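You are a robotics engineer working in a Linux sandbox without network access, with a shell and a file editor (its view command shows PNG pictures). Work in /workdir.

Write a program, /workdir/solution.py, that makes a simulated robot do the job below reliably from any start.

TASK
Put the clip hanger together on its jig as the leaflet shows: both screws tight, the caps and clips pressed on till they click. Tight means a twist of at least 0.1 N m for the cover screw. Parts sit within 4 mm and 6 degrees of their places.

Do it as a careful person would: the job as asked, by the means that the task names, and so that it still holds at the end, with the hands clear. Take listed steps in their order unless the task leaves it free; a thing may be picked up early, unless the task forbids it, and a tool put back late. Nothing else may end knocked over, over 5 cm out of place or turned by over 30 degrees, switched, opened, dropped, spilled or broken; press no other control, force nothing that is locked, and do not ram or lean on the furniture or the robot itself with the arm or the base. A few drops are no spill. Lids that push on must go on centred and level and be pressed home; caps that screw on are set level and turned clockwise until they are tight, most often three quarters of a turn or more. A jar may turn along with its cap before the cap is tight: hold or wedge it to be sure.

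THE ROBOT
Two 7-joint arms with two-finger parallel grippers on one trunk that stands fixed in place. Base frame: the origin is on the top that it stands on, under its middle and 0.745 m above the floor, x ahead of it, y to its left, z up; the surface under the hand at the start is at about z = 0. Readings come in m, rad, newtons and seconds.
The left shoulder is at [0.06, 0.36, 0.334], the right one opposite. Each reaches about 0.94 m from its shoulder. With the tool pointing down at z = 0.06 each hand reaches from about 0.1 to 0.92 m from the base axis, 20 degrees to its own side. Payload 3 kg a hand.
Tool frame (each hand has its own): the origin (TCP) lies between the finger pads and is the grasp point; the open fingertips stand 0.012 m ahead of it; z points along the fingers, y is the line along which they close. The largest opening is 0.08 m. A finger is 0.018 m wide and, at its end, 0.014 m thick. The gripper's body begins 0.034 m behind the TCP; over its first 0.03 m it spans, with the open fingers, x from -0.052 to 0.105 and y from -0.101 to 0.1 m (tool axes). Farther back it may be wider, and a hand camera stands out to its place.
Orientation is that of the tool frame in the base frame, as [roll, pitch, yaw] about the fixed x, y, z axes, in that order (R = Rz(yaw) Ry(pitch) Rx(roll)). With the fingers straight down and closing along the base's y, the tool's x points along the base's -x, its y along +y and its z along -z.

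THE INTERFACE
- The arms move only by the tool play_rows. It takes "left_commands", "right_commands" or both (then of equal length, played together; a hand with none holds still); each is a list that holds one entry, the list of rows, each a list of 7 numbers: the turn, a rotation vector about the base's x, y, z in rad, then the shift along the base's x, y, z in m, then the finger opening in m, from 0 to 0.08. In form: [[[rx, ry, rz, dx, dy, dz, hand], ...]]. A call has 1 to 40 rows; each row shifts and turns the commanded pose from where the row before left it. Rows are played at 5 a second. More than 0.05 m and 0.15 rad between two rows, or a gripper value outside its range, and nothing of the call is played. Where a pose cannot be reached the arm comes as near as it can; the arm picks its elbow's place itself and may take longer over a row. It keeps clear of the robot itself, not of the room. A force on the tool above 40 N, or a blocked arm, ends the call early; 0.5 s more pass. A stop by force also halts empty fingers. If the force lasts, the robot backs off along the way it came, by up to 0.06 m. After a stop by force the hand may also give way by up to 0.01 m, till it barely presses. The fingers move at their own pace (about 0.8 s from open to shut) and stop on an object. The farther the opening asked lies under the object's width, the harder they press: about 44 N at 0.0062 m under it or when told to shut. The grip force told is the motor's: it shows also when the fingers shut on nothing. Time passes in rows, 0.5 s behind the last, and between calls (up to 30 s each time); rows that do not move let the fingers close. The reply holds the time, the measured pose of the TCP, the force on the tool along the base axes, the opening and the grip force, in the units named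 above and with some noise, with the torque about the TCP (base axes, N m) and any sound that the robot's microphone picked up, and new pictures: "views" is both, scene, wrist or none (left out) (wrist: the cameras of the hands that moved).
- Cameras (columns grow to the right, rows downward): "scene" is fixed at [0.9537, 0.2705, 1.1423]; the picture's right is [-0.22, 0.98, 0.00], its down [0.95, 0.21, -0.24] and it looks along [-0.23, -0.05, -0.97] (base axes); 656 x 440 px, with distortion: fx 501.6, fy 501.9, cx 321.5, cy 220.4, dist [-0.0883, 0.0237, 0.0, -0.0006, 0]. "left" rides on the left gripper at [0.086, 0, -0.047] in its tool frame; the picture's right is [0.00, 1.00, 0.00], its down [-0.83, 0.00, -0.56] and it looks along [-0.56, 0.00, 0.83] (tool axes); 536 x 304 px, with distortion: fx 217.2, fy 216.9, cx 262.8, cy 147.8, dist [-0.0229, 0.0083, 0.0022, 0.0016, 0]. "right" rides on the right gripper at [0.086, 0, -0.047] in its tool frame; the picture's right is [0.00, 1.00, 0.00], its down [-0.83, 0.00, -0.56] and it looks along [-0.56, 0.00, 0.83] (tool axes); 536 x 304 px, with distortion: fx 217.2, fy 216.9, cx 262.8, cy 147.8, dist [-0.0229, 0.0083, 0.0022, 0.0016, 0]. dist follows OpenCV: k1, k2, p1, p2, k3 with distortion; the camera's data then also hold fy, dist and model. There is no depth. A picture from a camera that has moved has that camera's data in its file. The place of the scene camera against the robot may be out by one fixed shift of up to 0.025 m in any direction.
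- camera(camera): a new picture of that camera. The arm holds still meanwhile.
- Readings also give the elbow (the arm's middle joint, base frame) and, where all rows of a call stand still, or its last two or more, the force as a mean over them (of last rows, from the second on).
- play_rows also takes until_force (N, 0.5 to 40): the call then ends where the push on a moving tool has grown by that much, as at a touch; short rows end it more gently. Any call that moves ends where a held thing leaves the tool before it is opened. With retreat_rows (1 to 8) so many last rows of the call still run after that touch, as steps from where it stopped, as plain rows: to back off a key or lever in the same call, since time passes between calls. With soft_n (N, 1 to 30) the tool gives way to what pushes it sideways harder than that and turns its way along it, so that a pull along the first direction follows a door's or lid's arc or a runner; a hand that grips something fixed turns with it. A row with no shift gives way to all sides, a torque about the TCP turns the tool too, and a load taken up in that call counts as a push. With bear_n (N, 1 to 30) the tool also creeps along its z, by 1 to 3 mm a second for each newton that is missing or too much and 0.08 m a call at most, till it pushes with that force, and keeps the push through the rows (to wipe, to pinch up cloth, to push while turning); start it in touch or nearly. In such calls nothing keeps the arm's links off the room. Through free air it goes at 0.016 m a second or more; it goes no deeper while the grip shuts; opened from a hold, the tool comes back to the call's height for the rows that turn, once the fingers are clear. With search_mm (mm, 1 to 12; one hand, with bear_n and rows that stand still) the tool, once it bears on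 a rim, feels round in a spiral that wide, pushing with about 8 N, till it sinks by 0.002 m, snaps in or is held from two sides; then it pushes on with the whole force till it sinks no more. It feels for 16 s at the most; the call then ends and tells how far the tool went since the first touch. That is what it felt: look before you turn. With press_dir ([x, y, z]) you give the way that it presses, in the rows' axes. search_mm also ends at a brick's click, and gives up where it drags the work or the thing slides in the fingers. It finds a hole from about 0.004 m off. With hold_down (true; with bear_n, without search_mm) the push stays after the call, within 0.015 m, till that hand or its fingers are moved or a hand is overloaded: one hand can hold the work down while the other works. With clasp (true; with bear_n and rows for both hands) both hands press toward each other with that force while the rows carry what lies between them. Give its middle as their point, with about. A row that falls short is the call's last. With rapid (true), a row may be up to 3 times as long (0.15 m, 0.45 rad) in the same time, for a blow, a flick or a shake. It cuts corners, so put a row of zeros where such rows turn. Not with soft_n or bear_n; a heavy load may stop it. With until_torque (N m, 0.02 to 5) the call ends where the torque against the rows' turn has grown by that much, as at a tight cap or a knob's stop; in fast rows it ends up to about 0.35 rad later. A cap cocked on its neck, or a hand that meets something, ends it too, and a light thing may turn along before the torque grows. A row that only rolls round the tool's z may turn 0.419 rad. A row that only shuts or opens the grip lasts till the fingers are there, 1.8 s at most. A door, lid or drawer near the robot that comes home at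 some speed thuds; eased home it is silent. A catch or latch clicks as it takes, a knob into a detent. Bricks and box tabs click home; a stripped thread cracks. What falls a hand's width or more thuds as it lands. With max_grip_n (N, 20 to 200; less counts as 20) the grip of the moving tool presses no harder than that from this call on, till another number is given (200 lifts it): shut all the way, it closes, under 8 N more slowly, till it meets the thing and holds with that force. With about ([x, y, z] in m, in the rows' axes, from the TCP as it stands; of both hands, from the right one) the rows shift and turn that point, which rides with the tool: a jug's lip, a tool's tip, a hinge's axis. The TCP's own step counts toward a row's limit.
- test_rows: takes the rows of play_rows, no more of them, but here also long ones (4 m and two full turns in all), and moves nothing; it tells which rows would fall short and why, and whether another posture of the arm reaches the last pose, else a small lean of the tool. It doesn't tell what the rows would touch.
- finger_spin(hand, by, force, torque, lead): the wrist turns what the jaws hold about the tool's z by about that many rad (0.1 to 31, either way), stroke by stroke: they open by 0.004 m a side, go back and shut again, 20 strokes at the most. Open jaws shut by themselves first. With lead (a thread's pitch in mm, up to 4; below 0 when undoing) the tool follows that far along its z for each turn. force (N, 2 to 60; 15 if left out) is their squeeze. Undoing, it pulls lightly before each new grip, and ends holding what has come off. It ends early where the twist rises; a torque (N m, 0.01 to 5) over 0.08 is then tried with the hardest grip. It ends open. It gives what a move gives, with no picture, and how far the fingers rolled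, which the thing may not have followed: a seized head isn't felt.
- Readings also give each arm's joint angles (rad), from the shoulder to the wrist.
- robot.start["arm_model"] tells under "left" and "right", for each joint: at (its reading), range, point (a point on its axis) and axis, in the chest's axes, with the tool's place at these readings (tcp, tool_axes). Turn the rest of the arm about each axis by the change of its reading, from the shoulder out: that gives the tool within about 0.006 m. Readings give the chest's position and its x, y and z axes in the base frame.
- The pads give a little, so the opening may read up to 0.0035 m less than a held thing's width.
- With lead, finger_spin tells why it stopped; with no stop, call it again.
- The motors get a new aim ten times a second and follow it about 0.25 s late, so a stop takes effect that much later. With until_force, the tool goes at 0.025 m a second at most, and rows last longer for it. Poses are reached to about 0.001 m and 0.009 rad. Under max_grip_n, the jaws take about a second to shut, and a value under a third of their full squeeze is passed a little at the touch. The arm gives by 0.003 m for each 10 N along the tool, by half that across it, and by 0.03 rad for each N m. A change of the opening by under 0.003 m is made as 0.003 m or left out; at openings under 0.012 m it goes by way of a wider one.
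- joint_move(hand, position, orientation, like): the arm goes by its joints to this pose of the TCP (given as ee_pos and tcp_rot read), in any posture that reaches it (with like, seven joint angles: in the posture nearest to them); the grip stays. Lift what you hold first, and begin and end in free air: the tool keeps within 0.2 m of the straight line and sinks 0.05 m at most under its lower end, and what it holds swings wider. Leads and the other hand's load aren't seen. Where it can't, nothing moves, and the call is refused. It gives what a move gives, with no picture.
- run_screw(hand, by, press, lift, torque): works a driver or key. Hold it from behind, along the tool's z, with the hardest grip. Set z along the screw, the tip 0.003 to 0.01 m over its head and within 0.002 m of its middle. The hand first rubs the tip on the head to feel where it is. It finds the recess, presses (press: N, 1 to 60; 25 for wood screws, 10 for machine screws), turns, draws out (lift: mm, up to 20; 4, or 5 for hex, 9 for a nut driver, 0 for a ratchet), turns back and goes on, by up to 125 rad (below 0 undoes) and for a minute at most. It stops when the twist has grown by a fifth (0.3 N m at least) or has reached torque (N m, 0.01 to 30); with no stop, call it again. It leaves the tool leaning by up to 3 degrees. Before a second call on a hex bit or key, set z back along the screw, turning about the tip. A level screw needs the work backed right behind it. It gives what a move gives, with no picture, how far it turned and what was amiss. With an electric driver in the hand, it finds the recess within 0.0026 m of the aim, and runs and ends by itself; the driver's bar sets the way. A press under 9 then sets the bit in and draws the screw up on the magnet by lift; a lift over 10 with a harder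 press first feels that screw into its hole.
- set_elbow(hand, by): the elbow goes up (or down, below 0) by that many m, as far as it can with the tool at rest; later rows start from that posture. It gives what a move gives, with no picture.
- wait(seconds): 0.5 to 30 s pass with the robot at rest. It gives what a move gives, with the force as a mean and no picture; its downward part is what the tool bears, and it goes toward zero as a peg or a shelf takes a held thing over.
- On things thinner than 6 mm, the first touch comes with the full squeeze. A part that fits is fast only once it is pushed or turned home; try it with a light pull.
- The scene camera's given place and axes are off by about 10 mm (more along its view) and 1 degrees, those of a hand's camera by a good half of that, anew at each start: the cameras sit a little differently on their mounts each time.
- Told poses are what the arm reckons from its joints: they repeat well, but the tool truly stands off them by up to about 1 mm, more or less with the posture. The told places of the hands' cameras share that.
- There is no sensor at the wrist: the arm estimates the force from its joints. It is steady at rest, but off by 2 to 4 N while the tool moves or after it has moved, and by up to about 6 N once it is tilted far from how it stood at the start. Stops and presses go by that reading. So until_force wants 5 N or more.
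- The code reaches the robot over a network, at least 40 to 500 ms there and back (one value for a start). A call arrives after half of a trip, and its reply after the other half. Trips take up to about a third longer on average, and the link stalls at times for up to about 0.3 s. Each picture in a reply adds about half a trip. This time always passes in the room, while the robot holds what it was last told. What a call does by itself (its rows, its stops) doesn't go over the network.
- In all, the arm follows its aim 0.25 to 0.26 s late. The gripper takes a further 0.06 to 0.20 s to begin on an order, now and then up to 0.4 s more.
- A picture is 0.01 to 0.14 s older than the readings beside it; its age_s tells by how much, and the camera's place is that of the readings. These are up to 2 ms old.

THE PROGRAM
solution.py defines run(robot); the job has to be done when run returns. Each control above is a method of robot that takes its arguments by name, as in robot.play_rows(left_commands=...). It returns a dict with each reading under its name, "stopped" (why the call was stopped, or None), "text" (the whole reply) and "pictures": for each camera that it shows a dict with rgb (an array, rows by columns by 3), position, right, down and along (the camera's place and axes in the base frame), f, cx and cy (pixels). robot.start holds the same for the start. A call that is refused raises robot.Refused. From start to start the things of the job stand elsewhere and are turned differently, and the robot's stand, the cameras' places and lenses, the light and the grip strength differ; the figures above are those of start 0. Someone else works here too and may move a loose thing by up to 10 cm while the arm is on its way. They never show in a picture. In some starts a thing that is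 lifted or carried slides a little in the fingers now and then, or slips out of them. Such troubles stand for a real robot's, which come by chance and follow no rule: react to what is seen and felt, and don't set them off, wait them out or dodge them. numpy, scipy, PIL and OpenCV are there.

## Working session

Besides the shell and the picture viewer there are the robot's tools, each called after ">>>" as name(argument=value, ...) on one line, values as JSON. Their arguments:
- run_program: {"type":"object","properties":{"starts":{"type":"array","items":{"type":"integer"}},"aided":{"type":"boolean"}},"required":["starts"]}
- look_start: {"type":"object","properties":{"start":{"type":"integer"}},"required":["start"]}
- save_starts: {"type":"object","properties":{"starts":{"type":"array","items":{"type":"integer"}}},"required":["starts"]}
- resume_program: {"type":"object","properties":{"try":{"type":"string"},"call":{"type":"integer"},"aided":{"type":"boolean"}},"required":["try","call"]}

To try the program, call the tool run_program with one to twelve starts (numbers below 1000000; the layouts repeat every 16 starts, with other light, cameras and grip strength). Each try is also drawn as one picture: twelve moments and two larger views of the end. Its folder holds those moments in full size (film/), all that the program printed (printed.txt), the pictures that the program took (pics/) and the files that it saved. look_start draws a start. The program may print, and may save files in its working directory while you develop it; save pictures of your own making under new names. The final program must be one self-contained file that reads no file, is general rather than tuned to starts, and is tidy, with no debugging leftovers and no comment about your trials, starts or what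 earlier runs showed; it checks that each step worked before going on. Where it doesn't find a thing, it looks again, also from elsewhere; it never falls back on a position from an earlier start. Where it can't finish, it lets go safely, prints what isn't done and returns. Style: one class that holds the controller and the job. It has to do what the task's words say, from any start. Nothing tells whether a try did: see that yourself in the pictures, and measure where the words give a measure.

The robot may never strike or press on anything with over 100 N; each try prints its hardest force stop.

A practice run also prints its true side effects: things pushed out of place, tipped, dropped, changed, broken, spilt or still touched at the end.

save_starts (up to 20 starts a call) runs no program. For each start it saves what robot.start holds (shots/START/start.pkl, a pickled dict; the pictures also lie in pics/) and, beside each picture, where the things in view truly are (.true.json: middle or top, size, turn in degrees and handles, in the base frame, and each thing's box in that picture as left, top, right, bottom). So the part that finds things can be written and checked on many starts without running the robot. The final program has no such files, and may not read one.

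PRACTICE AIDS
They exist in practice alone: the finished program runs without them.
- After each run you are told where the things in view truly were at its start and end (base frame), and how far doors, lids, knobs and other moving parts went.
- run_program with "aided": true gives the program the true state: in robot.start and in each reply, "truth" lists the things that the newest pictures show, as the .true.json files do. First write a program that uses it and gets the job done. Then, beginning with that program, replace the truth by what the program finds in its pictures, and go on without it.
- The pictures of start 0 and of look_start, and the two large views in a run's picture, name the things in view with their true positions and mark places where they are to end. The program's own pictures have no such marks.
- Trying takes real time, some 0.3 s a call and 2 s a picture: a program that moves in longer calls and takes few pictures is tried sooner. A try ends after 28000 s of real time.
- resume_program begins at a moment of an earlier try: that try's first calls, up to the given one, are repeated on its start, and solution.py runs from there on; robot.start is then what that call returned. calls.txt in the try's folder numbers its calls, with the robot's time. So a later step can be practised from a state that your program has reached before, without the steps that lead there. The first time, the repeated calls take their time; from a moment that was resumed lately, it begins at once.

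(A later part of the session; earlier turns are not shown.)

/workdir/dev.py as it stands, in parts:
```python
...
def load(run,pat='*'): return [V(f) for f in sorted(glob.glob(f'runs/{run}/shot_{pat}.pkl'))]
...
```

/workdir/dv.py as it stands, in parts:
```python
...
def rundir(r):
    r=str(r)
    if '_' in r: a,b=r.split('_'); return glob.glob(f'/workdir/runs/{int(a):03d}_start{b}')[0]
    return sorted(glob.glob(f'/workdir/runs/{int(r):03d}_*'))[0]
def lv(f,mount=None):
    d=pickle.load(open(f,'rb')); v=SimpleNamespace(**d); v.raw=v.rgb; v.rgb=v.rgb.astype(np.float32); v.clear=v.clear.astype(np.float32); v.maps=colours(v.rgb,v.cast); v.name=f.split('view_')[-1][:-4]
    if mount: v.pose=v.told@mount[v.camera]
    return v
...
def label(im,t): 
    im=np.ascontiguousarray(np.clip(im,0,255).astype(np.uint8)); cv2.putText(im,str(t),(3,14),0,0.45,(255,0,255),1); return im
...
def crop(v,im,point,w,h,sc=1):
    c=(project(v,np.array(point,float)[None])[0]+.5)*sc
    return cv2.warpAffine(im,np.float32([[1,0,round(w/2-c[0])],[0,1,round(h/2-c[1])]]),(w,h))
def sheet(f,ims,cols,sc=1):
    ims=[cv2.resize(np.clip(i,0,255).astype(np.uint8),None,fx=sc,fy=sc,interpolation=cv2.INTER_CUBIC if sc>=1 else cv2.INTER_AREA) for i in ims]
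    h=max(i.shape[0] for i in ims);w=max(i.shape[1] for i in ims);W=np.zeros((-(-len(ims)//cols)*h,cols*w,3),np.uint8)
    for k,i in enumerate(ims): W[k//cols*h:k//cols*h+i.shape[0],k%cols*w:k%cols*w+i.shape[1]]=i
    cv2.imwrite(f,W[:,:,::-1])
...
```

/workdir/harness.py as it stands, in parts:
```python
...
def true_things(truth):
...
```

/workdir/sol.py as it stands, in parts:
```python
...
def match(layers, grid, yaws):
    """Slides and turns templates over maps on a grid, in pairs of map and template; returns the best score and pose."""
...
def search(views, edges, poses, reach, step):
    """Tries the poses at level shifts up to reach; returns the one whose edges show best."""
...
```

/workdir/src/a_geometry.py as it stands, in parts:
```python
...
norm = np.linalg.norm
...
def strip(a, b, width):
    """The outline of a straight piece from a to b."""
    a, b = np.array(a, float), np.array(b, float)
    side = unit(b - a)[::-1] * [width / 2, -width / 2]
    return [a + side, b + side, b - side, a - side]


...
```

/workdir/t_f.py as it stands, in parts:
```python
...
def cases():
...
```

View /workdir/v/a.png

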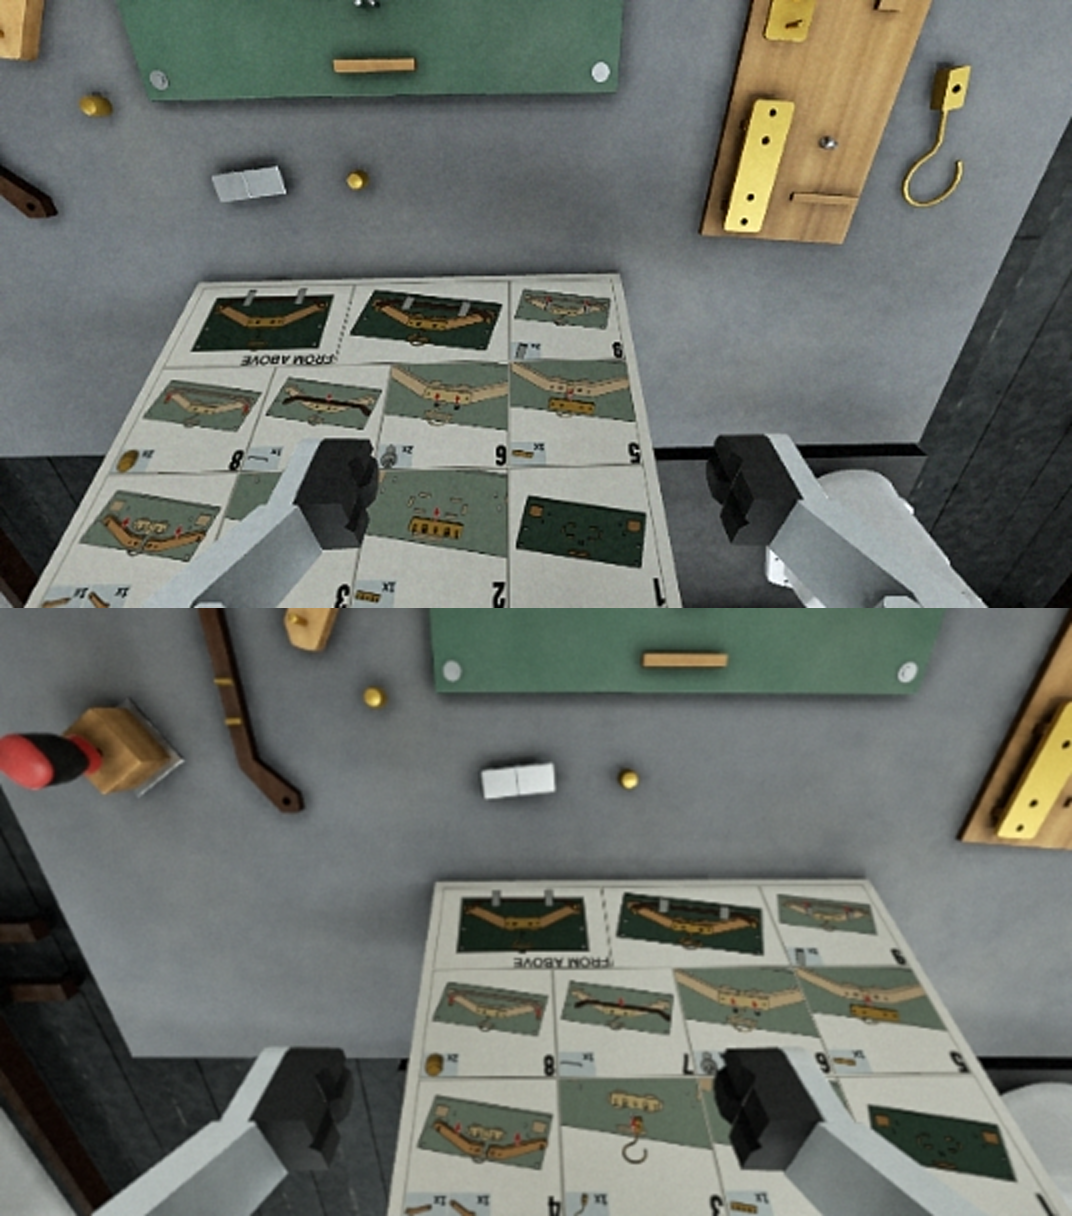

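```bash
cd /workdir && cat dv.py; for r in 080_start387 079_start365 079_start364 079_start374; do echo == $r; awk '/STEP clip/{f=1} f' runs/$r/log.txt | grep "^inspect\|^find_again\|^survey\|^seek\|DROP\|^check" | cut -c1-150 | tail -22 | grep -v "^seek \[v[0-9]* v[0-9]* v" | head -14; done; cat runs/083_start396/pics/036_right.json | head -c 900
```

```text
import pickle,glob,sys,time,os
exec(open('/workdir/sol.py').read())
exec('import pickle as _pk\ndef P'+open('/workdir/harness.py').read().split('def P',1)[1].split('_s=spot')[0])
def rundir(r):
    r=str(r)
    if '_' in r: a,b=r.split('_'); return glob.glob(f'/workdir/runs/{int(a):03d}_start{b}')[0]
    return sorted(glob.glob(f'/workdir/runs/{int(r):03d}_*'))[0]
def lv(f,mount=None):
    d=pickle.load(open(f,'rb')); v=SimpleNamespace(**d); v.raw=v.rgb; v.rgb=v.rgb.astype(np.float32); v.clear=v.clear.astype(np.float32); v.maps=colours(v.rgb,v.cast); v.name=f.split('view_')[-1][:-4]
    if mount: v.pose=v.told@mount[v.camera]
    return v
def views(r,pat='*',cal=True):
    d=rundir(r); m=pickle.load(open(d+'/cal.pkl','rb'))[1] if cal and os.path.exists(d+'/cal.pkl') else None
    return [lv(f,m) for f in sorted(glob.glob(f'{d}/view_{pat}.pkl'))]
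def seen(r): return pickle.load(open(rundir(r)+'/seen.pkl','rb'))
def jigof(r): return pickle.load(open(rundir(r)+'/cal.pkl','rb'))[0]
TH=Assembler.thing
def state(r,name):
    a=Assembler.__new__(Assembler); vars(a).update(pickle.load(open(rundir(r)+f'/state_{name}.pkl','rb'))[2])
    for t in a.things: t.model=MODELS[t.kind]; t.failures=0
    a.misses=[]; a.flipped=False
    return a
SURVEYS=['8_16','8_18','9_19','9_23','9_25','9_27','9_29']
def label(im,t): 
    im=np.ascontiguousarray(np.clip(im,0,255).astype(np.uint8)); cv2.putText(im,str(t),(3,14),0,0.45,(255,0,255),1); return im
def draw(v,kind,T,sc=1,col=(255,0,255),im=None,edges=None):
    if im is None: im=cv2.resize(v.raw,None,fx=sc,fy=sc,interpolation=cv2.INTER_CUBIC)
    for p in project(v,apply(T,((MODELS[kind].edges if MODELS[kind].edges is not None else silhouette(v,MODELS[kind],T)) if edges is None else edges)[:,:3])): cv2.circle(im,tuple(np.int32(np.clip(((p+.5)*sc-.5)*8,-1e6,1e6))),4,col,-1,cv2.LINE_AA,3)
    return im
def crop(v,im,point,w,h,sc=1):
    c=(project(v,np.array(point,float)[None])[0]+.5)*sc
    return cv2.warpAffine(im,np.float32([[1,0,round(w/2-c[0])],[0,1,round(h/2-c[1])]]),(w,h))
def sheet(f,ims,cols,sc=1):
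    ims=[cv2.resize(np.clip(i,0,255).astype(np.uint8),None,fx=sc,fy=sc,interpolation=cv2.INTER_CUBIC if sc>=1 else cv2.INTER_AREA) for i in ims]
    h=max(i.shape[0] for i in ims);w=max(i.shape[1] for i in ims);W=np.zeros((-(-len(ims)//cols)*h,cols*w,3),np.uint8)
    for k,i in enumerate(ims): W[k//cols*h:k//cols*h+i.shape[0],k%cols*w:k%cols*w+i.shape[1]]=i
    cv2.imwrite(f,W[:,:,::-1])
if __name__=='__main__' and sys.argv[0].endswith('dv.py'):
    r=sys.argv[1]; cols=int(sys.argv[2]); sc=float(sys.argv[3])
    vs=[v for q in r.split(',') for p in sys.argv[4:] for v in views(q,p)]
    sheet('/workdir/v/a.png',[label(v.raw.copy(),v.name) for v in vs],cols,sc)
def rebuild(r,v,st='prep'):
    a=state(r,st); a.things=[TH(k,T) for k,T,f in v.things]
    for t,(k,T,f) in zip(a.things,v.things): t.fitted=f
    a.jig=[t for t in a.things if t.kind=='jig'][0]; a.held=dict.fromkeys(HANDS); a.reply={'truth':v.truth}
    for h,(k,T) in v.held.items(): a.held[h]=SimpleNamespace(thing=min((t for t in a.things if t.kind==k and not t.fitted),key=lambda t:norm(t.pose[:3,3]-v.hand[:3,3])),pose=T,width=v.width)
    return a
def at(r,call): return [v for v in (lv(f) for f in sorted(glob.glob(rundir(r)+'/view_*.pkl')) if pickle.load(open(f,'rb'))['call']==call)][0]
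def L(*a): pass
== 080_start387
inspect right clip(971.0 -42.7 0.0 y90.0 t0.0) -> [] 
seek [v194] clip [981.  -42.7   7. ] 200 clip(971.0 -42.7 0.0 y90.0 t0.0) True -> (1031.8 -257.0 0.0 y60.0 t0.0) 
find_again right clip(1031.8 -257.0 0.0 y60.0 t0.0) -> True 
seek [v195] clip [1040.5 -262.     7. ] 60 clip(1031.8 -257.0 0.0 y60.0 t0.0) True -> (957.5 -277.5 0.0 y0.0 t0.0) 
inspect right clip(955.5 -276.2 0.7 y1.3 t4.0) -> [v195] 
seek [v196] clip [ 956.2 -286.2    7.6] 60 clip(955.5 -276.2 0.7 y1.3 t4.0) True -> (901.0 -222.4 0.0 y160.0 t0.0) 
seek [v196] clip [ 956.2 -286.2    7.6] 60 clip(955.5 -276.2 0.7 y1.3 t4.0) False -> (901.0 -222.4 0.0 y160.0 t0.0) 
inspect right clip(955.5 -276.2 0.7 y1.3 t4.0) -> [] 
seek [v197] clip [ 956.2 -286.2    7.6] 200 clip(955.5 -276.2 0.7 y1.3 t4.0) True -> None 
seek [v198] clip [ 956.2 -286.2    7.6] 200 clip(955.5 -276.2 0.7 y1.3 t4.0) True -> None 
seek [v199] clip [ 956.2 -286.2    7.6] 200 clip(955.5 -276.2 0.7 y1.3 t4.0) False -> None 
find_again right clip(955.5 -276.2 0.7 y1.3 t4.0) -> False 
survey [clip(777.8 55.8 -5.0 y0.8 t2.6) clip(1070.1 -379.7 0.0 y70.0 t0.0) clip(956.0 -278.3 -0.4 y0.8 t3.1) clip(1067.1 -403.1 0.0 y75.0 t0.0) clip(9
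== 079_start365
inspect left clip(582.2 290.7 24.0 y120.0 t90.0) -> [v136] 
seek [v137] clip [615.3 290.2  22.8] 60 clip(624.0 295.3 15.8 y-60.0 t0.1) True -> (611.6 275.3 12.0 y125.0 t0.0) 
inspect left clip(612.2 275.9 12.0 y122.7 t0.0) -> [v137] 
DROP seat clip (761.4 84.6 72.6 y-89.9 t0.0)
check left clip(751.7 80.3 32.0 y88.7 t0.0) (751.7 83.5 32.0 y90.1 t0.0) -> False clip[-3.2  0.   0.  -0.   0.  -1.4]
seek [v140] clip [761.7  80.   39. ] 60 clip(751.7 80.3 32.0 y88.7 t0.0) True -> None 
seek [v140] clip [761.7  80.   39. ] 60 clip(751.7 80.3 32.0 y88.7 t0.0) False -> None 
inspect left clip(751.7 80.3 32.0 y88.7 t0.0) -> [] 
seek [v141] clip [761.7  80.   39. ] 200 clip(751.7 80.3 32.0 y88.7 t0.0) True -> None 
seek [v142] clip [761.7  80.   39. ] 200 clip(751.7 80.3 32.0 y88.7 t0.0) True -> None 
seek [v143] clip [761.7  80.   39. ] 200 clip(751.7 80.3 32.0 y88.7 t0.0) False -> None 
find_again left clip(751.7 80.3 32.0 y88.7 t0.0) -> False 
survey [clip(751.7 80.3 32.0 y88.7 t0.0)] -> None 
== 079_start364
inspect left clip(636.9 48.0 27.3 y167.3 t178.8) -> [v145] 
seek [v146] clip [594.9 -90.3  15.1] 60 clip(593.8 -102.5 15.1 y-150.8 t89.8) True -> (603.4 -100.5 12.0 y-148.0 t90.0) 
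inspect left clip(603.0 -99.5 12.0 y-148.0 t90.0) -> [v146] 
seek [v147] clip [614.5  48.7  21.6] 60 clip(609.5 57.4 14.7 y30.2 t0.3) True -> (618.3 58.9 12.0 y35.0 t0.0) 
inspect left clip(629.0 42.4 12.0 y-147.6 t0.0) -> [v147] 
seek [v149] clip [655.9  59.2  19. ] 60 clip(665.9 58.9 12.0 y-92.1 t0.0) True -> None 
seek [v149] clip [655.9  59.2  19. ] 60 clip(665.9 58.9 12.0 y-92.1 t0.0) False -> None 
inspect left clip(665.9 58.9 12.0 y-92.1 t0.0) -> [] 
seek [v150] clip [655.9  59.2  19. ] 200 clip(665.9 58.9 12.0 y-92.1 t0.0) True -> None 
seek [v151] clip [655.9  59.2  19. ] 200 clip(665.9 58.9 12.0 y-92.1 t0.0) True -> None 
seek [v152] clip [655.9  59.2  19. ] 200 clip(665.9 58.9 12.0 y-92.1 t0.0) False -> None 
find_again left clip(665.9 58.9 12.0 y-92.1 t0.0) -> False 
survey [clip(665.9 58.9 12.0 y-92.1 t0.0)] -> None 
== 079_start374
find_again left clip(733.3 127.1 12.0 y93.1 t0.0) -> False 
survey [clip(733.3 127.1 12.0 y93.1 t0.0)] -> None 
seek [v144] clip [964.9 -27.5   7. ] 60 clip(954.9 -27.5 0.0 y90.0 t0.0) True -> None 
seek [v144] clip [964.9 -27.5   7. ] 60 clip(954.9 -27.5 0.0 y90.0 t0.0) False -> None 
inspect right clip(954.9 -27.5 0.0 y90.0 t0.0) -> [] 
seek [v145] clip [964.9 -27.5   7. ] 200 clip(954.9 -27.5 0.0 y90.0 t0.0) True -> None 
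seek [v146] clip [964.9 -27.5   7. ] 200 clip(954.9 -27.5 0.0 y90.0 t0.0) True -> None 
seek [v147] clip [964.9 -27.5   7. ] 200 clip(954.9 -27.5 0.0 y90.0 t0.0) False -> None 
find_again right clip(954.9 -27.5 0.0 y90.0 t0.0) -> False 
survey [clip(733.3 127.1 12.0 y93.1 t0.0) clip(954.9 -27.5 0.0 y90.0 t0.0)] -> None 
seek [v160] clip [965.5 -27.3   7. ] 60 clip(955.5 -27.3 0.0 y90.0 t0.0) True -> None 
seek [v160] clip [965.5 -27.3   7. ] 60 clip(955.5 -27.3 0.0 y90.0 t0.0) False -> None 
inspect right clip(955.5 -27.3 0.0 y90.0 t0.0) -> [] 
seek [v161] clip [965.5 -27.3   7. ] 200 clip(955.5 -27.3 0.0 y90.0 t0.0) True -> None cat: runs/083_start396/pics/036_right.json: No such file or directory
```

```bash
cd /workdir && for r in 080_start387 079_start374; do echo == $r; awk '/STEP clip/{f=1} f' runs/$r/log.txt | grep "^inspect\|^find_again\|^survey\|^seek\|DROP\|^check\|^STEP" | cut -c1-150 | sed '/^survey/q' | tail -12; done; cat runs/083_start394/pics/036_right.json | tr -d ' \n' | head -c 700
```

```text
== 080_start387
seek [v116] clip [763.6  81.4  39. ] 60 clip(753.6 82.0 32.0 y86.1 t0.0) True -> None 
inspect left clip(777.8 55.8 -5.0 y0.8 t2.6) -> [v116] 
seek [v117] clip [778.3  45.7   1.8] 60 clip(777.8 55.8 -5.0 y0.8 t2.6) True -> None 
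seek [v117] clip [778.3  45.7   1.8] 60 clip(777.8 55.8 -5.0 y0.8 t2.6) False -> None 
inspect left clip(777.8 55.8 -5.0 y0.8 t2.6) -> [] 
seek [v118] clip [778.3  45.7   1.8] 200 clip(777.8 55.8 -5.0 y0.8 t2.6) True -> None 
seek [v119] clip [778.3  45.7   1.8] 200 clip(777.8 55.8 -5.0 y0.8 t2.6) True -> None 
seek [v120] clip [778.3  45.7   1.8] 200 clip(777.8 55.8 -5.0 y0.8 t2.6) False -> None 
find_again left clip(777.8 55.8 -5.0 y0.8 t2.6) -> False 
seek [v121 v122 v123 v124 v125 v126] board [664.2 169.7] 620 -> (633.7 -220.8 0.0 y78.2 t0.0) 
seek [v121 v122 v123 v124 v125 v126] clip [664.2 169.7] 620 -> (970.5 -39.6 0.0 y90.0 t0.0) 
survey [clip(777.8 55.8 -5.0 y0.8 t2.6)] -> None 
== 079_start374
inspect left clip(602.4 450.6 0.0 y116.3 t0.0) -> [v126] 
DROP clip (744.1 128.4 79.2 y93.0 t0.1)
seek [v128] clip [743.2 127.7  19. ] 60 clip(733.3 127.1 12.0 y93.1 t0.0) True -> None 
seek [v128] clip [743.2 127.7  19. ] 60 clip(733.3 127.1 12.0 y93.1 t0.0) False -> None 
inspect left clip(733.3 127.1 12.0 y93.1 t0.0) -> [] 
seek [v129] clip [743.2 127.7  19. ] 200 clip(733.3 127.1 12.0 y93.1 t0.0) True -> None 
seek [v130] clip [743.2 127.7  19. ] 200 clip(733.3 127.1 12.0 y93.1 t0.0) True -> None 
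seek [v131] clip [743.2 127.7  19. ] 200 clip(733.3 127.1 12.0 y93.1 t0.0) False -> None 
find_again left clip(733.3 127.1 12.0 y93.1 t0.0) -> False 
seek [v132 v133 v134 v135 v136 v137] board [665.1 169.6] 620 -> (595.6 -208.9 0.0 y87.3 t0.0) 
seek [v132 v133 v134 v135 v136 v137] clip [665.1 169.6] 620 -> (954.9 -27.5 0.0 y90.0 t0.0) 
survey [clip(733.3 127.1 12.0 y93.1 t0.0)] -> None 
{"position":[0.5561,0.0505,0.3981],"right":[-0.0042,-1.0,0.0038],"down":[-0.9109,0.0054,0.4126],"along":[-0.4126,-0.0017,-0.9109],"f":217.2,"cx":262.8,"cy":147.8,"fy":216.9,"dist":[-0.0229,0.0083,0.0022,0.0016,0],"model":"radial","age_s":0.026}
```

```bash
cd /workdir && cat > t60.py <<'E'
from dv import *
CASES={'80_387':((116,117,118,119,120),(763.6,81.4,39)),'79_365':((140,141,142,143),(761.7,80,39)),'79_364':((149,150,151,152),(655.9,59.2,19)),'79_374':((128,129,130,131),(743.2,127.7,19))}
def V(r,n): return lv(glob.glob(rundir(r)+f'/view_{n:03d}_*.pkl')[0])
def truth(v,c):
    o=[x for x in true_things(v.truth) if x[0]=='clip']
    return min(o,key=lambda x:norm(x[2]-c)) if o else None
if __name__=='__main__':
    ims=[]
    for r,(ns,c) in CASES.items():
        vs=[V(r,n) for n in ns]; t=[truth(v,c) for v in vs]; t=min([x for x in t if x],key=lambda x:norm(x[2]-c)); print(r,t[2],t[3]['yaw'],t[3]['tilt'],{k:x for k,x in t[3].items() if k in('size','axes','up')})
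        for v in [vs[0]]+vs[-3:]:
            sc=2 if v is vs[0] else 3.5
            ims.append(label(crop(v,cv2.resize(v.raw,None,fx=sc,fy=sc,interpolation=cv2.INTER_CUBIC),t[2],320,280,sc),r+' '+v.name))
    sheet('v/a.png',ims,4)
E
python3 t60.py
```

```text
80_387 [772.  78.  32.] 90.0 86 {'size': [0.024, 0.064, 0.014]}
79_365 [767.  81.  31.] 90.0 67 {'size': [0.024, 0.064, 0.014]}
79_364 [658.  72.  36.] -121.0 59 {'size': [0.024, 0.064, 0.014]}
79_374 [724. 129.  33.] 74.0 40 {'size': [0.024, 0.064, 0.014]}
```

View /workdir/v/a.png

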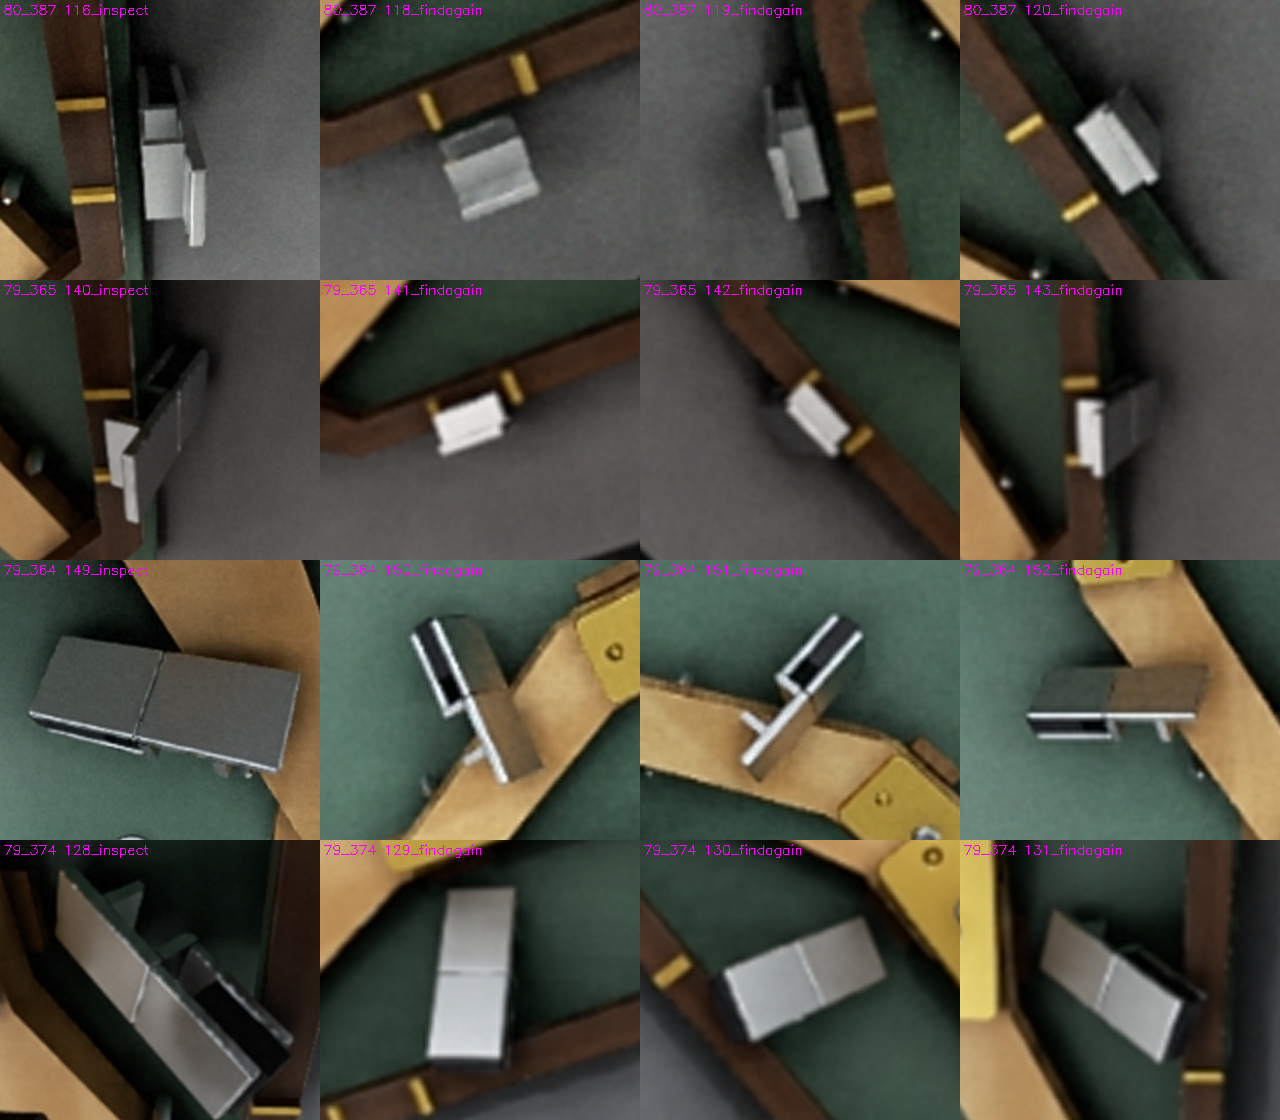

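```bash
cd /workdir && cmp solution.py keep/solution_083.py && cmp solution.py runs/083_start409/solution.py && echo same && python3 - <<'E'
import glob,os,json,numpy as np
for s in (396,402,403,409):
    fs=sorted(glob.glob(f'runs/083_start{s}/pics/*.png'),key=lambda f:int(os.path.basename(f).split('_')[0])); out=[]
    for f in fs[34:]:
        j=f[:-4]+'.json'
        if not os.path.exists(j): continue
        j=json.load(open(j)); p,a,d=(np.array(j[k]) for k in('position','along','down'))
        z=0.83*a-0.56*d; x=-0.56*a-0.83*d; t=1000*(p-0.086*x+0.047*z)
        out.append('%s:%d,%d,%d'%(os.path.basename(f)[:-4].replace('_left','l').replace('_right','r'),*t))
    print(s,' '.join(out))
E
```

```text
same
396 155r:770,-173,71 157r:738,-165,65 173l:536,-114,64 181l:511,-91,58 189l:663,168,54 191l:664,167,35 204l:686,168,115 213r:633,-327,58 219r:578,-316,58 239l:542,-263,61 243l:543,-290,73 261l:491,-219,60 266l:471,-219,62 273l:648,167,69 275l:651,169,54 286l:665,169,115 290l:642,433,98 294l:679,403,61 302l:665,202,75 304l:666,203,55 315l:702,217,124 320l:685,-89,103 322l:653,-55,211 325l:690,-52,100 335l:613,-83,62 349l:664,133,77 351l:665,135,57 362l:701,120,124 365l:600,-183,78 368l:583,-166,77 377l:663,168,73 379l:663,169,54 388l:686,167,124 394r:672,-195,41 400r:630,-177,52 406r:638,-205,65 428l:648,-33,40 434l:598,-34,58 439l:602,-17,73 449l:659,199,82 451l:659,198,63 490l:613,283,42 494l:568,260,61 497l:569,289,217 501l:539,318,58 505l:574,291,48 507l:545,283,59 520l:615,282,40 525l:571,260,58 531l:577,289,70 545l:615,304,41 550l:571,280,58 558l:575,320,73 570l:660,198,82 572l:660,197,64 625r:838,-82,43 630r:795,-73,44 634r:816,-91,57 659l:673,-50,42 665l:644,-10,61 670l:662,-17,73 680l:661,150,83 683l:660,150,64 785l:717,168,122 789l:632,542,148 799l:682,547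,61 822l:635,479,148 832l:682,482,60 845l:752,121,87 847l:752,121,69 858l:724,169,129 860l:525,367,41 867l:484,367,64 883l:611,304,53 887l:574,307,75 893l:723,333,91 895l:723,333,72 920l:717,251,141 922l:505,210,41 930l:465,224,64 946l:611,219,54 952l:574,228,75 959l:724,2,92 961l:723,2,74 978l:717,84,143 1036l:830,286,60 1038l:818,301,63 1044l:762,253,85 1046l:762,253,65 1072l:736,211,129 1075l:809,677,63 1079l:806,673,65 1091l:762,566,62 1097l:751,548,63 1104l:760,81,84 1106l:760,81,65 1127l:735,126,129
402 171r:771,-173,72 173r:741,-165,65 189l:580,-109,65 197l:558,-87,58 206l:667,171,55 208l:665,169,36 220l:689,170,116 229r:807,-250,71 231r:811,-250,67 245l:664,54,72 247l:663,70,73 252l:649,170,67 255l:649,170,48 263l:668,171,115 265l:740,425,99 274l:654,456,62 281l:668,206,75 283l:667,207,57 294l:704,219,125 300r:745,-49,102 303r:805,-45,62 323l:713,-87,103 330l:648,-80,62 344l:668,136,78 346l:667,135,58 358l:704,123,125 361l:601,-180,80 364l:587,-162,78 372l:666,173,75 375l:665,168,55 385l:689,171,125 389r:843,-152,44 395r:812,-131,46 399r:824,-155,59 409l:457,-156,56 413l:441,-157,46 421l:439,-128,58 437l:644,13,70 440l:602,5,59 443l:605,22,73 453l:662,201,83 455l:662,201,64 507r:800,-128,57 510r:794,-159,46 514r:829,-155,58 523r:802,-126,56 528r:798,-170,46 537r:821,-148,59 554l:709,11,68 560l:661,-14,59 563l:670,1,73 572l:661,153,83 574l:662,153,64 667l:719,172,122 671l:603,545,148 680l:650,544,59 693l:755,119,89 695l:755,117,69 708l:726,170,130 712l:546,-30,42 720l:516,-5,64 732l:727,335,92 734l:727,335,73 755l:719,253,142 759l:738,615,42 763l:703,601,63 769l:726,1,90 771l:727,5,72 785l:720,87,141 843l:717,678,61 851l:694,679,65 869l:713,549,62 873l:695,549,63 880l:762,256,85 882l:763,255,65 902l:738,213,128 904l:780,611,59 910l:761,613,62 923l:763,85,85 925l:764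,85,66 952l:740,128,129
403 157r:743,-190,71 164r:712,-199,65 184l:626,52,77 189l:596,68,71 196l:666,167,56 198l:666,167,36 209l:688,169,116 215r:610,-328,58 218r:592,-311,65 233l:665,37,74 236l:659,64,73 241l:649,168,68 243l:648,169,49 252l:666,168,115 254l:826,250,103 259l:838,317,62 270l:666,204,76 272l:666,205,56 281l:703,217,125 287r:697,-60,97 294r:608,-73,61 312l:692,-86,103 320l:626,-84,62 334l:665,132,78 337l:665,135,58 347l:703,120,124 353r:592,-152,72 361r:559,-164,75 379r:643,-74,54 382r:613,-89,57 397l:631,-106,63 400l:633,-90,58 413l:625,-99,56 419l:614,-71,59 428l:666,169,73 430l:666,169,54 441l:688,168,125 448r:803,-356,40 452r:773,-327,45 456r:772,-354,58 486l:466,-251,61 492l:426,-250,41 494l:445,-237,61 503l:660,199,82 505l:661,198,63 564r:798,16,56 568r:799,-14,45 572r:827,-7,59 595l:456,-243,58 599l:455,-238,48 602l:442,-216,61 612l:660,150,84 614l:660,150,65 710l:718,168,123 712l:787,558,148 717l:815,561,60 724l:754,169,88 726l:754,169,69 736l:725,167,129 738l:561,516,41 740l:525,506,63 745l:725,331,91 747l:725,331,72 766l:717,250,142 771r:844,-82,54 778r:830,-89,62 792r:703,4,59 794r:675,-9,73 799r:724,3,89 801r:724,4,70 828r:706,65,140 891l:584,450,60 898l:565,450,63 913l:762,255,84 915l:762,254,65 933l:737,212,129 935l:609,601,60 937l:592,600,62 945l:762,86,83 947l:763,86,64 974l:737,125,129
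409 177r:494,-386,71 183r:462,-383,64 191r:414,19,55 193r:415,18,35 202r:437,20,114 207r:320,-471,66 214r:276,-476,62 228r:391,-58,76 234r:383,-113,72 245r:410,-62,72 248r:411,-82,72 253r:398,20,66 255r:399,20,47 265r:416,20,113 270l:499,262,100 277l:408,284,62 283l:415,56,77 285l:416,56,57 296l:452,68,125 304r:460,-220,97 312r:370,-228,61 317r:415,-14,77 319r:415,-14,57 329r:451,-28,123 332r:345,-337,73 340r:310,-339,78 359r:417,-271,54 363r:384,-278,57 371r:414,21,71 373r:414,20,52 383r:437,20,122 388r:602,-340,56 392r:567,-313,45 396r:577,-343,59 407r:414,36,80 409r:415,35,61 463r:406,-438,41 469r:377,-402,53 475r:372,-440,68 488r:415,-11,82 490r:416,-12,63 603l:466,18,123 608l:413,398,147 614l:414,403,59 620l:502,21,87 622l:503,20,69 630l:474,20,130 632l:497,20,178 636l:502,19,91 641l:502,19,89 643l:502,18,74 654l:473,19,130 656l:497,18,178 659l:502,18,91 664l:502,16,89 666l:502,16,72 677l:473,19,129 679l:573,84,41 681l:541,103,62 686l:474,182,90 688l:474,182,71 708l:467,101,142 713l:309,566,41 724l:276,541,63 739l:364,483,41 743l:320,491,57 749l:304,531,57 779l:401,427,42 785l:360,401,61 795l:354,435,61 820l:403,430,39 823l:366,422,63 831l:475,-144,92 833l:475,-141,73 856l:468,-61,141 913l:486,551,59 915l:468,556,62 923l:511,105,83 925l:512,107,64 947l:487,63,129 956l:237,236,77 964l:203,223,63 990l:400,131,74 993l:385,142,74 1008r:435,58,69 1013r:428,76,99 1019r:511,-64,83 1021r:511,-64,63 1043r:486,-22,128
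```

```bash
cd /workdir && python3 - <<'E'
import cv2,numpy as np
ims=[cv2.imread(f'runs/083_start409/pics/{n}_left.png') for n in (622,630,632,654,656,677)]
cv2.imwrite('v/a.png',cv2.resize(np.vstack([np.hstack(ims[i:i+2]) for i in (0,2,4)]),None,fx=1.3,fy=1.3,interpolation=cv2.INTER_CUBIC))
E
python3 - <<'E'
import glob
v=[]
for f in sorted(glob.glob('/workdir/runs/0[6-8]*_start*/log.txt')):
    L=open(f).read().split('\n')
    for i,l in enumerate(L):
        if l.startswith('check ') and ' bar(' in l: v.append((float(L[i-1].split(']')[1].split()[0]),f[14:26],l.split('->')[1].strip()))
v.sort(); print(len(v)); [print(x) for x in v[:8]]; print([x for x in v if 'False' in x[2]]); print([x for x in v if int(x[1].split('start')[1].strip('/l'))%16==9])
E
```

```text
75
(0.36, '080_start383', 'False bar[ 0.4  1.   0.  -0.  -0.  -0.1]')
(0.36, '080_start383', 'False bar[0.1 1.  0.  0.  0.  0.1]')
(0.37, '077_start318', 'False bar[-0.4  1.1  0.   0.   0.  -0.2]')
(0.37, '080_start383', 'False bar[-0.2  0.3  0.   0.   0.   0.1]')
(0.38, '071_start329', 'False bar[-1.2  1.   0.  -0.   0.  -0.1]')
(0.38, '077_start326', 'False bar[-0.9  1.1  0.  -0.   0.  -0.1]')
(0.39, '077_start318', 'False bar[ 0.4  1.   0.   0.   0.  -0. ]')
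(0.4, '078_start363', 'False bar[-0.3  0.9  0.  -0.   0.   0.3]')
[(0.36, '080_start383', 'False bar[ 0.4  1.   0.  -0.  -0.  -0.1]'), (0.36, '080_start383', 'False bar[0.1 1.  0.  0.  0.  0.1]'), (0.37, '077_start318', 'False bar[-0.4  1.1  0.   0.   0.  -0.2]'), (0.37, '080_start383', 'False bar[-0.2  0.3  0.   0.   0.   0.1]'), (0.38, '071_start329', 'False bar[-1.2  1.   0.  -0.   0.  -0.1]'), (0.38, '077_start326', 'False bar[-0.9  1.1  0.  -0.   0.  -0.1]'), (0.39, '077_start318', 'False bar[ 0.4  1.   0.   0.   0.  -0. ]'), (0.4, '078_start363', 'False bar[-0.3  0.9  0.  -0.   0.   0.3]')]
[(0.38, '071_start329', 'False bar[-1.2  1.   0.  -0.   0.  -0.1]'), (0.43, '071_start329', 'True bar[ 1.4 -1.   0.   0.  -0.  -0.1]'), (0.46, '078_start361', 'True bar[ 0.6  0.9  0.   0.  -0.   0. ]'), (0.47, '079_start377', 'True bar[-1.   1.3  0.   0.  -0.  -0.2]'), (0.51, '070_start297', 'True bar[-1.3  0.1  0.   0.   0.  -0.2]'), (0.52, '080_start393', 'True bar[ 1.4  0.8  0.   0.   0.  -0. ]'), (0.53, '069_start313', 'True bar[-0.8  0.4  0.   0.   0.  -0.1]')]
```

View /workdir/v/a.png

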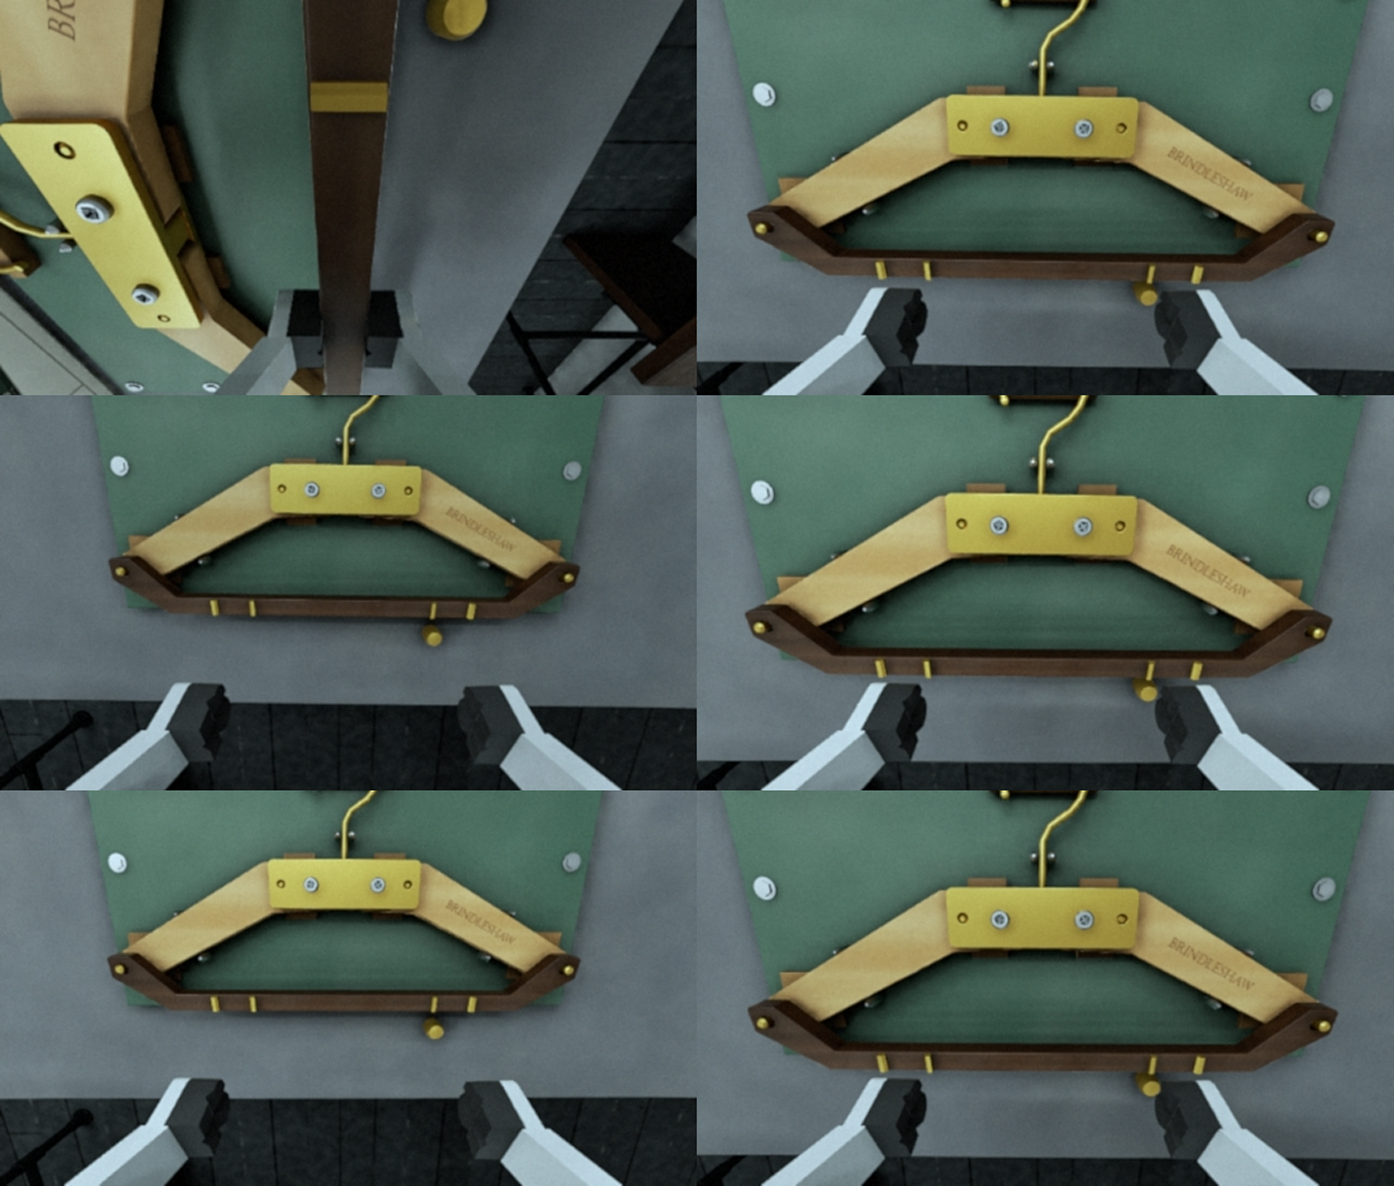

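```bash
cd /workdir && cat > t61.py <<'E'
from dv import *
import collections,re
S=collections.defaultdict(list); I=collections.defaultdict(list); cases=[]
for f in sorted(glob.glob('/workdir/runs/0[6-8]*_start*/log.txt')):
    Ls=open(f).read().split('\n'); r=f.split('/')[3].replace('start','')
    for i,l in enumerate(Ls):
        if l.startswith('check '):
            k=re.match(r'check \w+ ([a-z ]+)\(',l).group(1); S[k].append((float(Ls[i-1].split(']')[1].split()[0]),r,'True' in l))
            if k=='bar':
                call=[int(x.split()[0][1:]) for x in Ls[i-12:i] if 'review' in x and 'views=' in x][-1]; cases.append((r,call))
        if l.startswith('inspect '):
            k=re.match(r'inspect \w+ ([a-z ]+)\(',l).group(1)
            m=[float(re.search(r'-> \[(-?[\d.]+)',x).group(1)) for x in Ls[max(0,i-8):i] if x.startswith('measure')]
            if m: I[k].append((max(m),r,'[]' not in l))
for k,v in S.items(): v.sort(); print('check',k,len(v),'neg',sum(not x[2] for x in v),[(a,b) for a,b,c in v if c][:3],'|',[(a,b) for a,b,c in v if not c][-4:])
for k,v in I.items(): v.sort(); print('inspect',k,len(v),'neg',sum(not x[2] for x in v),[(a,b) for a,b,c in v if c][:4],'|',[(a,b) for a,b,c in v if not c][-3:])
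pickle.dump(cases,open('bars.pkl','wb'))
E
python3 t61.py
```

```text
check clip 122 neg 11 [(0.74, '080_381'), (0.78, '078_355'), (0.79, '069_293')] | [(0.35, '080_387'), (0.36, '079_364'), (0.55, '079_368'), (0.85, '080_381')]
check yoke 72 neg 0 [(0.84, '069_297'), (0.89, '071_329'), (0.89, '078_356')] | []
check hook 72 neg 0 [(0.96, '069_313'), (0.97, '077_320'), (0.98, '069_298')] | []
check right arm 72 neg 0 [(0.78, '077_323'), (0.8, '077_320'), (0.82, '078_356')] | []
check left arm 72 neg 0 [(0.62, '078_354'), (0.64, '080_382'), (0.66, '077_323')] | []
check cover 72 neg 0 [(0.68, '077_320'), (0.7, '077_323'), (0.74, '071_329')] | []
check bar 75 neg 8 [(0.41, '069_292'), (0.41, '080_383'), (0.42, '077_315')] | [(0.38, '071_329'), (0.38, '077_326'), (0.39, '077_318'), (0.4, '078_363')]
check cap 144 neg 9 [(0.58, '077_324'), (0.62, '069_302'), (0.94, '071_307')] | [(0.28, '079_370'), (0.32, '079_366'), (0.37, '079_364'), (0.51, '069_295')]
inspect clip 522 neg 161 [(0.62, '076_310'), (0.63, '077_322'), (0.64, '077_324'), (0.64, '078_355')] | [(0.61, '080_387'), (0.62, '077_322'), (0.62, '080_387')]
inspect hook 150 neg 0 [(0.9, '071_306'), (0.93, '071_329'), (0.93, '079_369'), (0.93, '080_386')] | []
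inspect bar 108 neg 1 [(0.55, '077_326'), (0.57, '069_293'), (0.57, '077_318'), (0.58, '077_326')] | [(0.46, '077_326')]
inspect yoke 158 neg 0 [(0.69, '071_329'), (0.7, '071_329'), (0.84, '071_305'), (0.88, '069_293')] | []
inspect right arm 88 neg 0 [(0.84, '078_352'), (0.87, '077_322'), (0.89, '078_354'), (0.92, '069_293')] | []
inspect left arm 105 neg 0 [(0.8, '080_387'), (0.81, '069_313'), (0.81, '080_383'), (0.82, '069_296')] | []
inspect cover 117 neg 0 [(0.8, '071_329'), (0.81, '078_356'), (0.83, '078_356'), (0.84, '071_329')] | []
inspect screw 395 neg 34 [(0.47, '069_297'), (0.47, '078_359'), (0.47, '079_369'), (0.49, '069_297')] | [(0.45, '078_362'), (0.46, '069_296'), (0.46, '069_297')]
inspect cap 253 neg 15 [(0.77, '078_361'), (0.79, '074_307'), (0.79, '076_307'), (0.79, '079_368')] | [(0.16, '082_381'), (0.3, '077_326'), (0.41, '079_364')]
```

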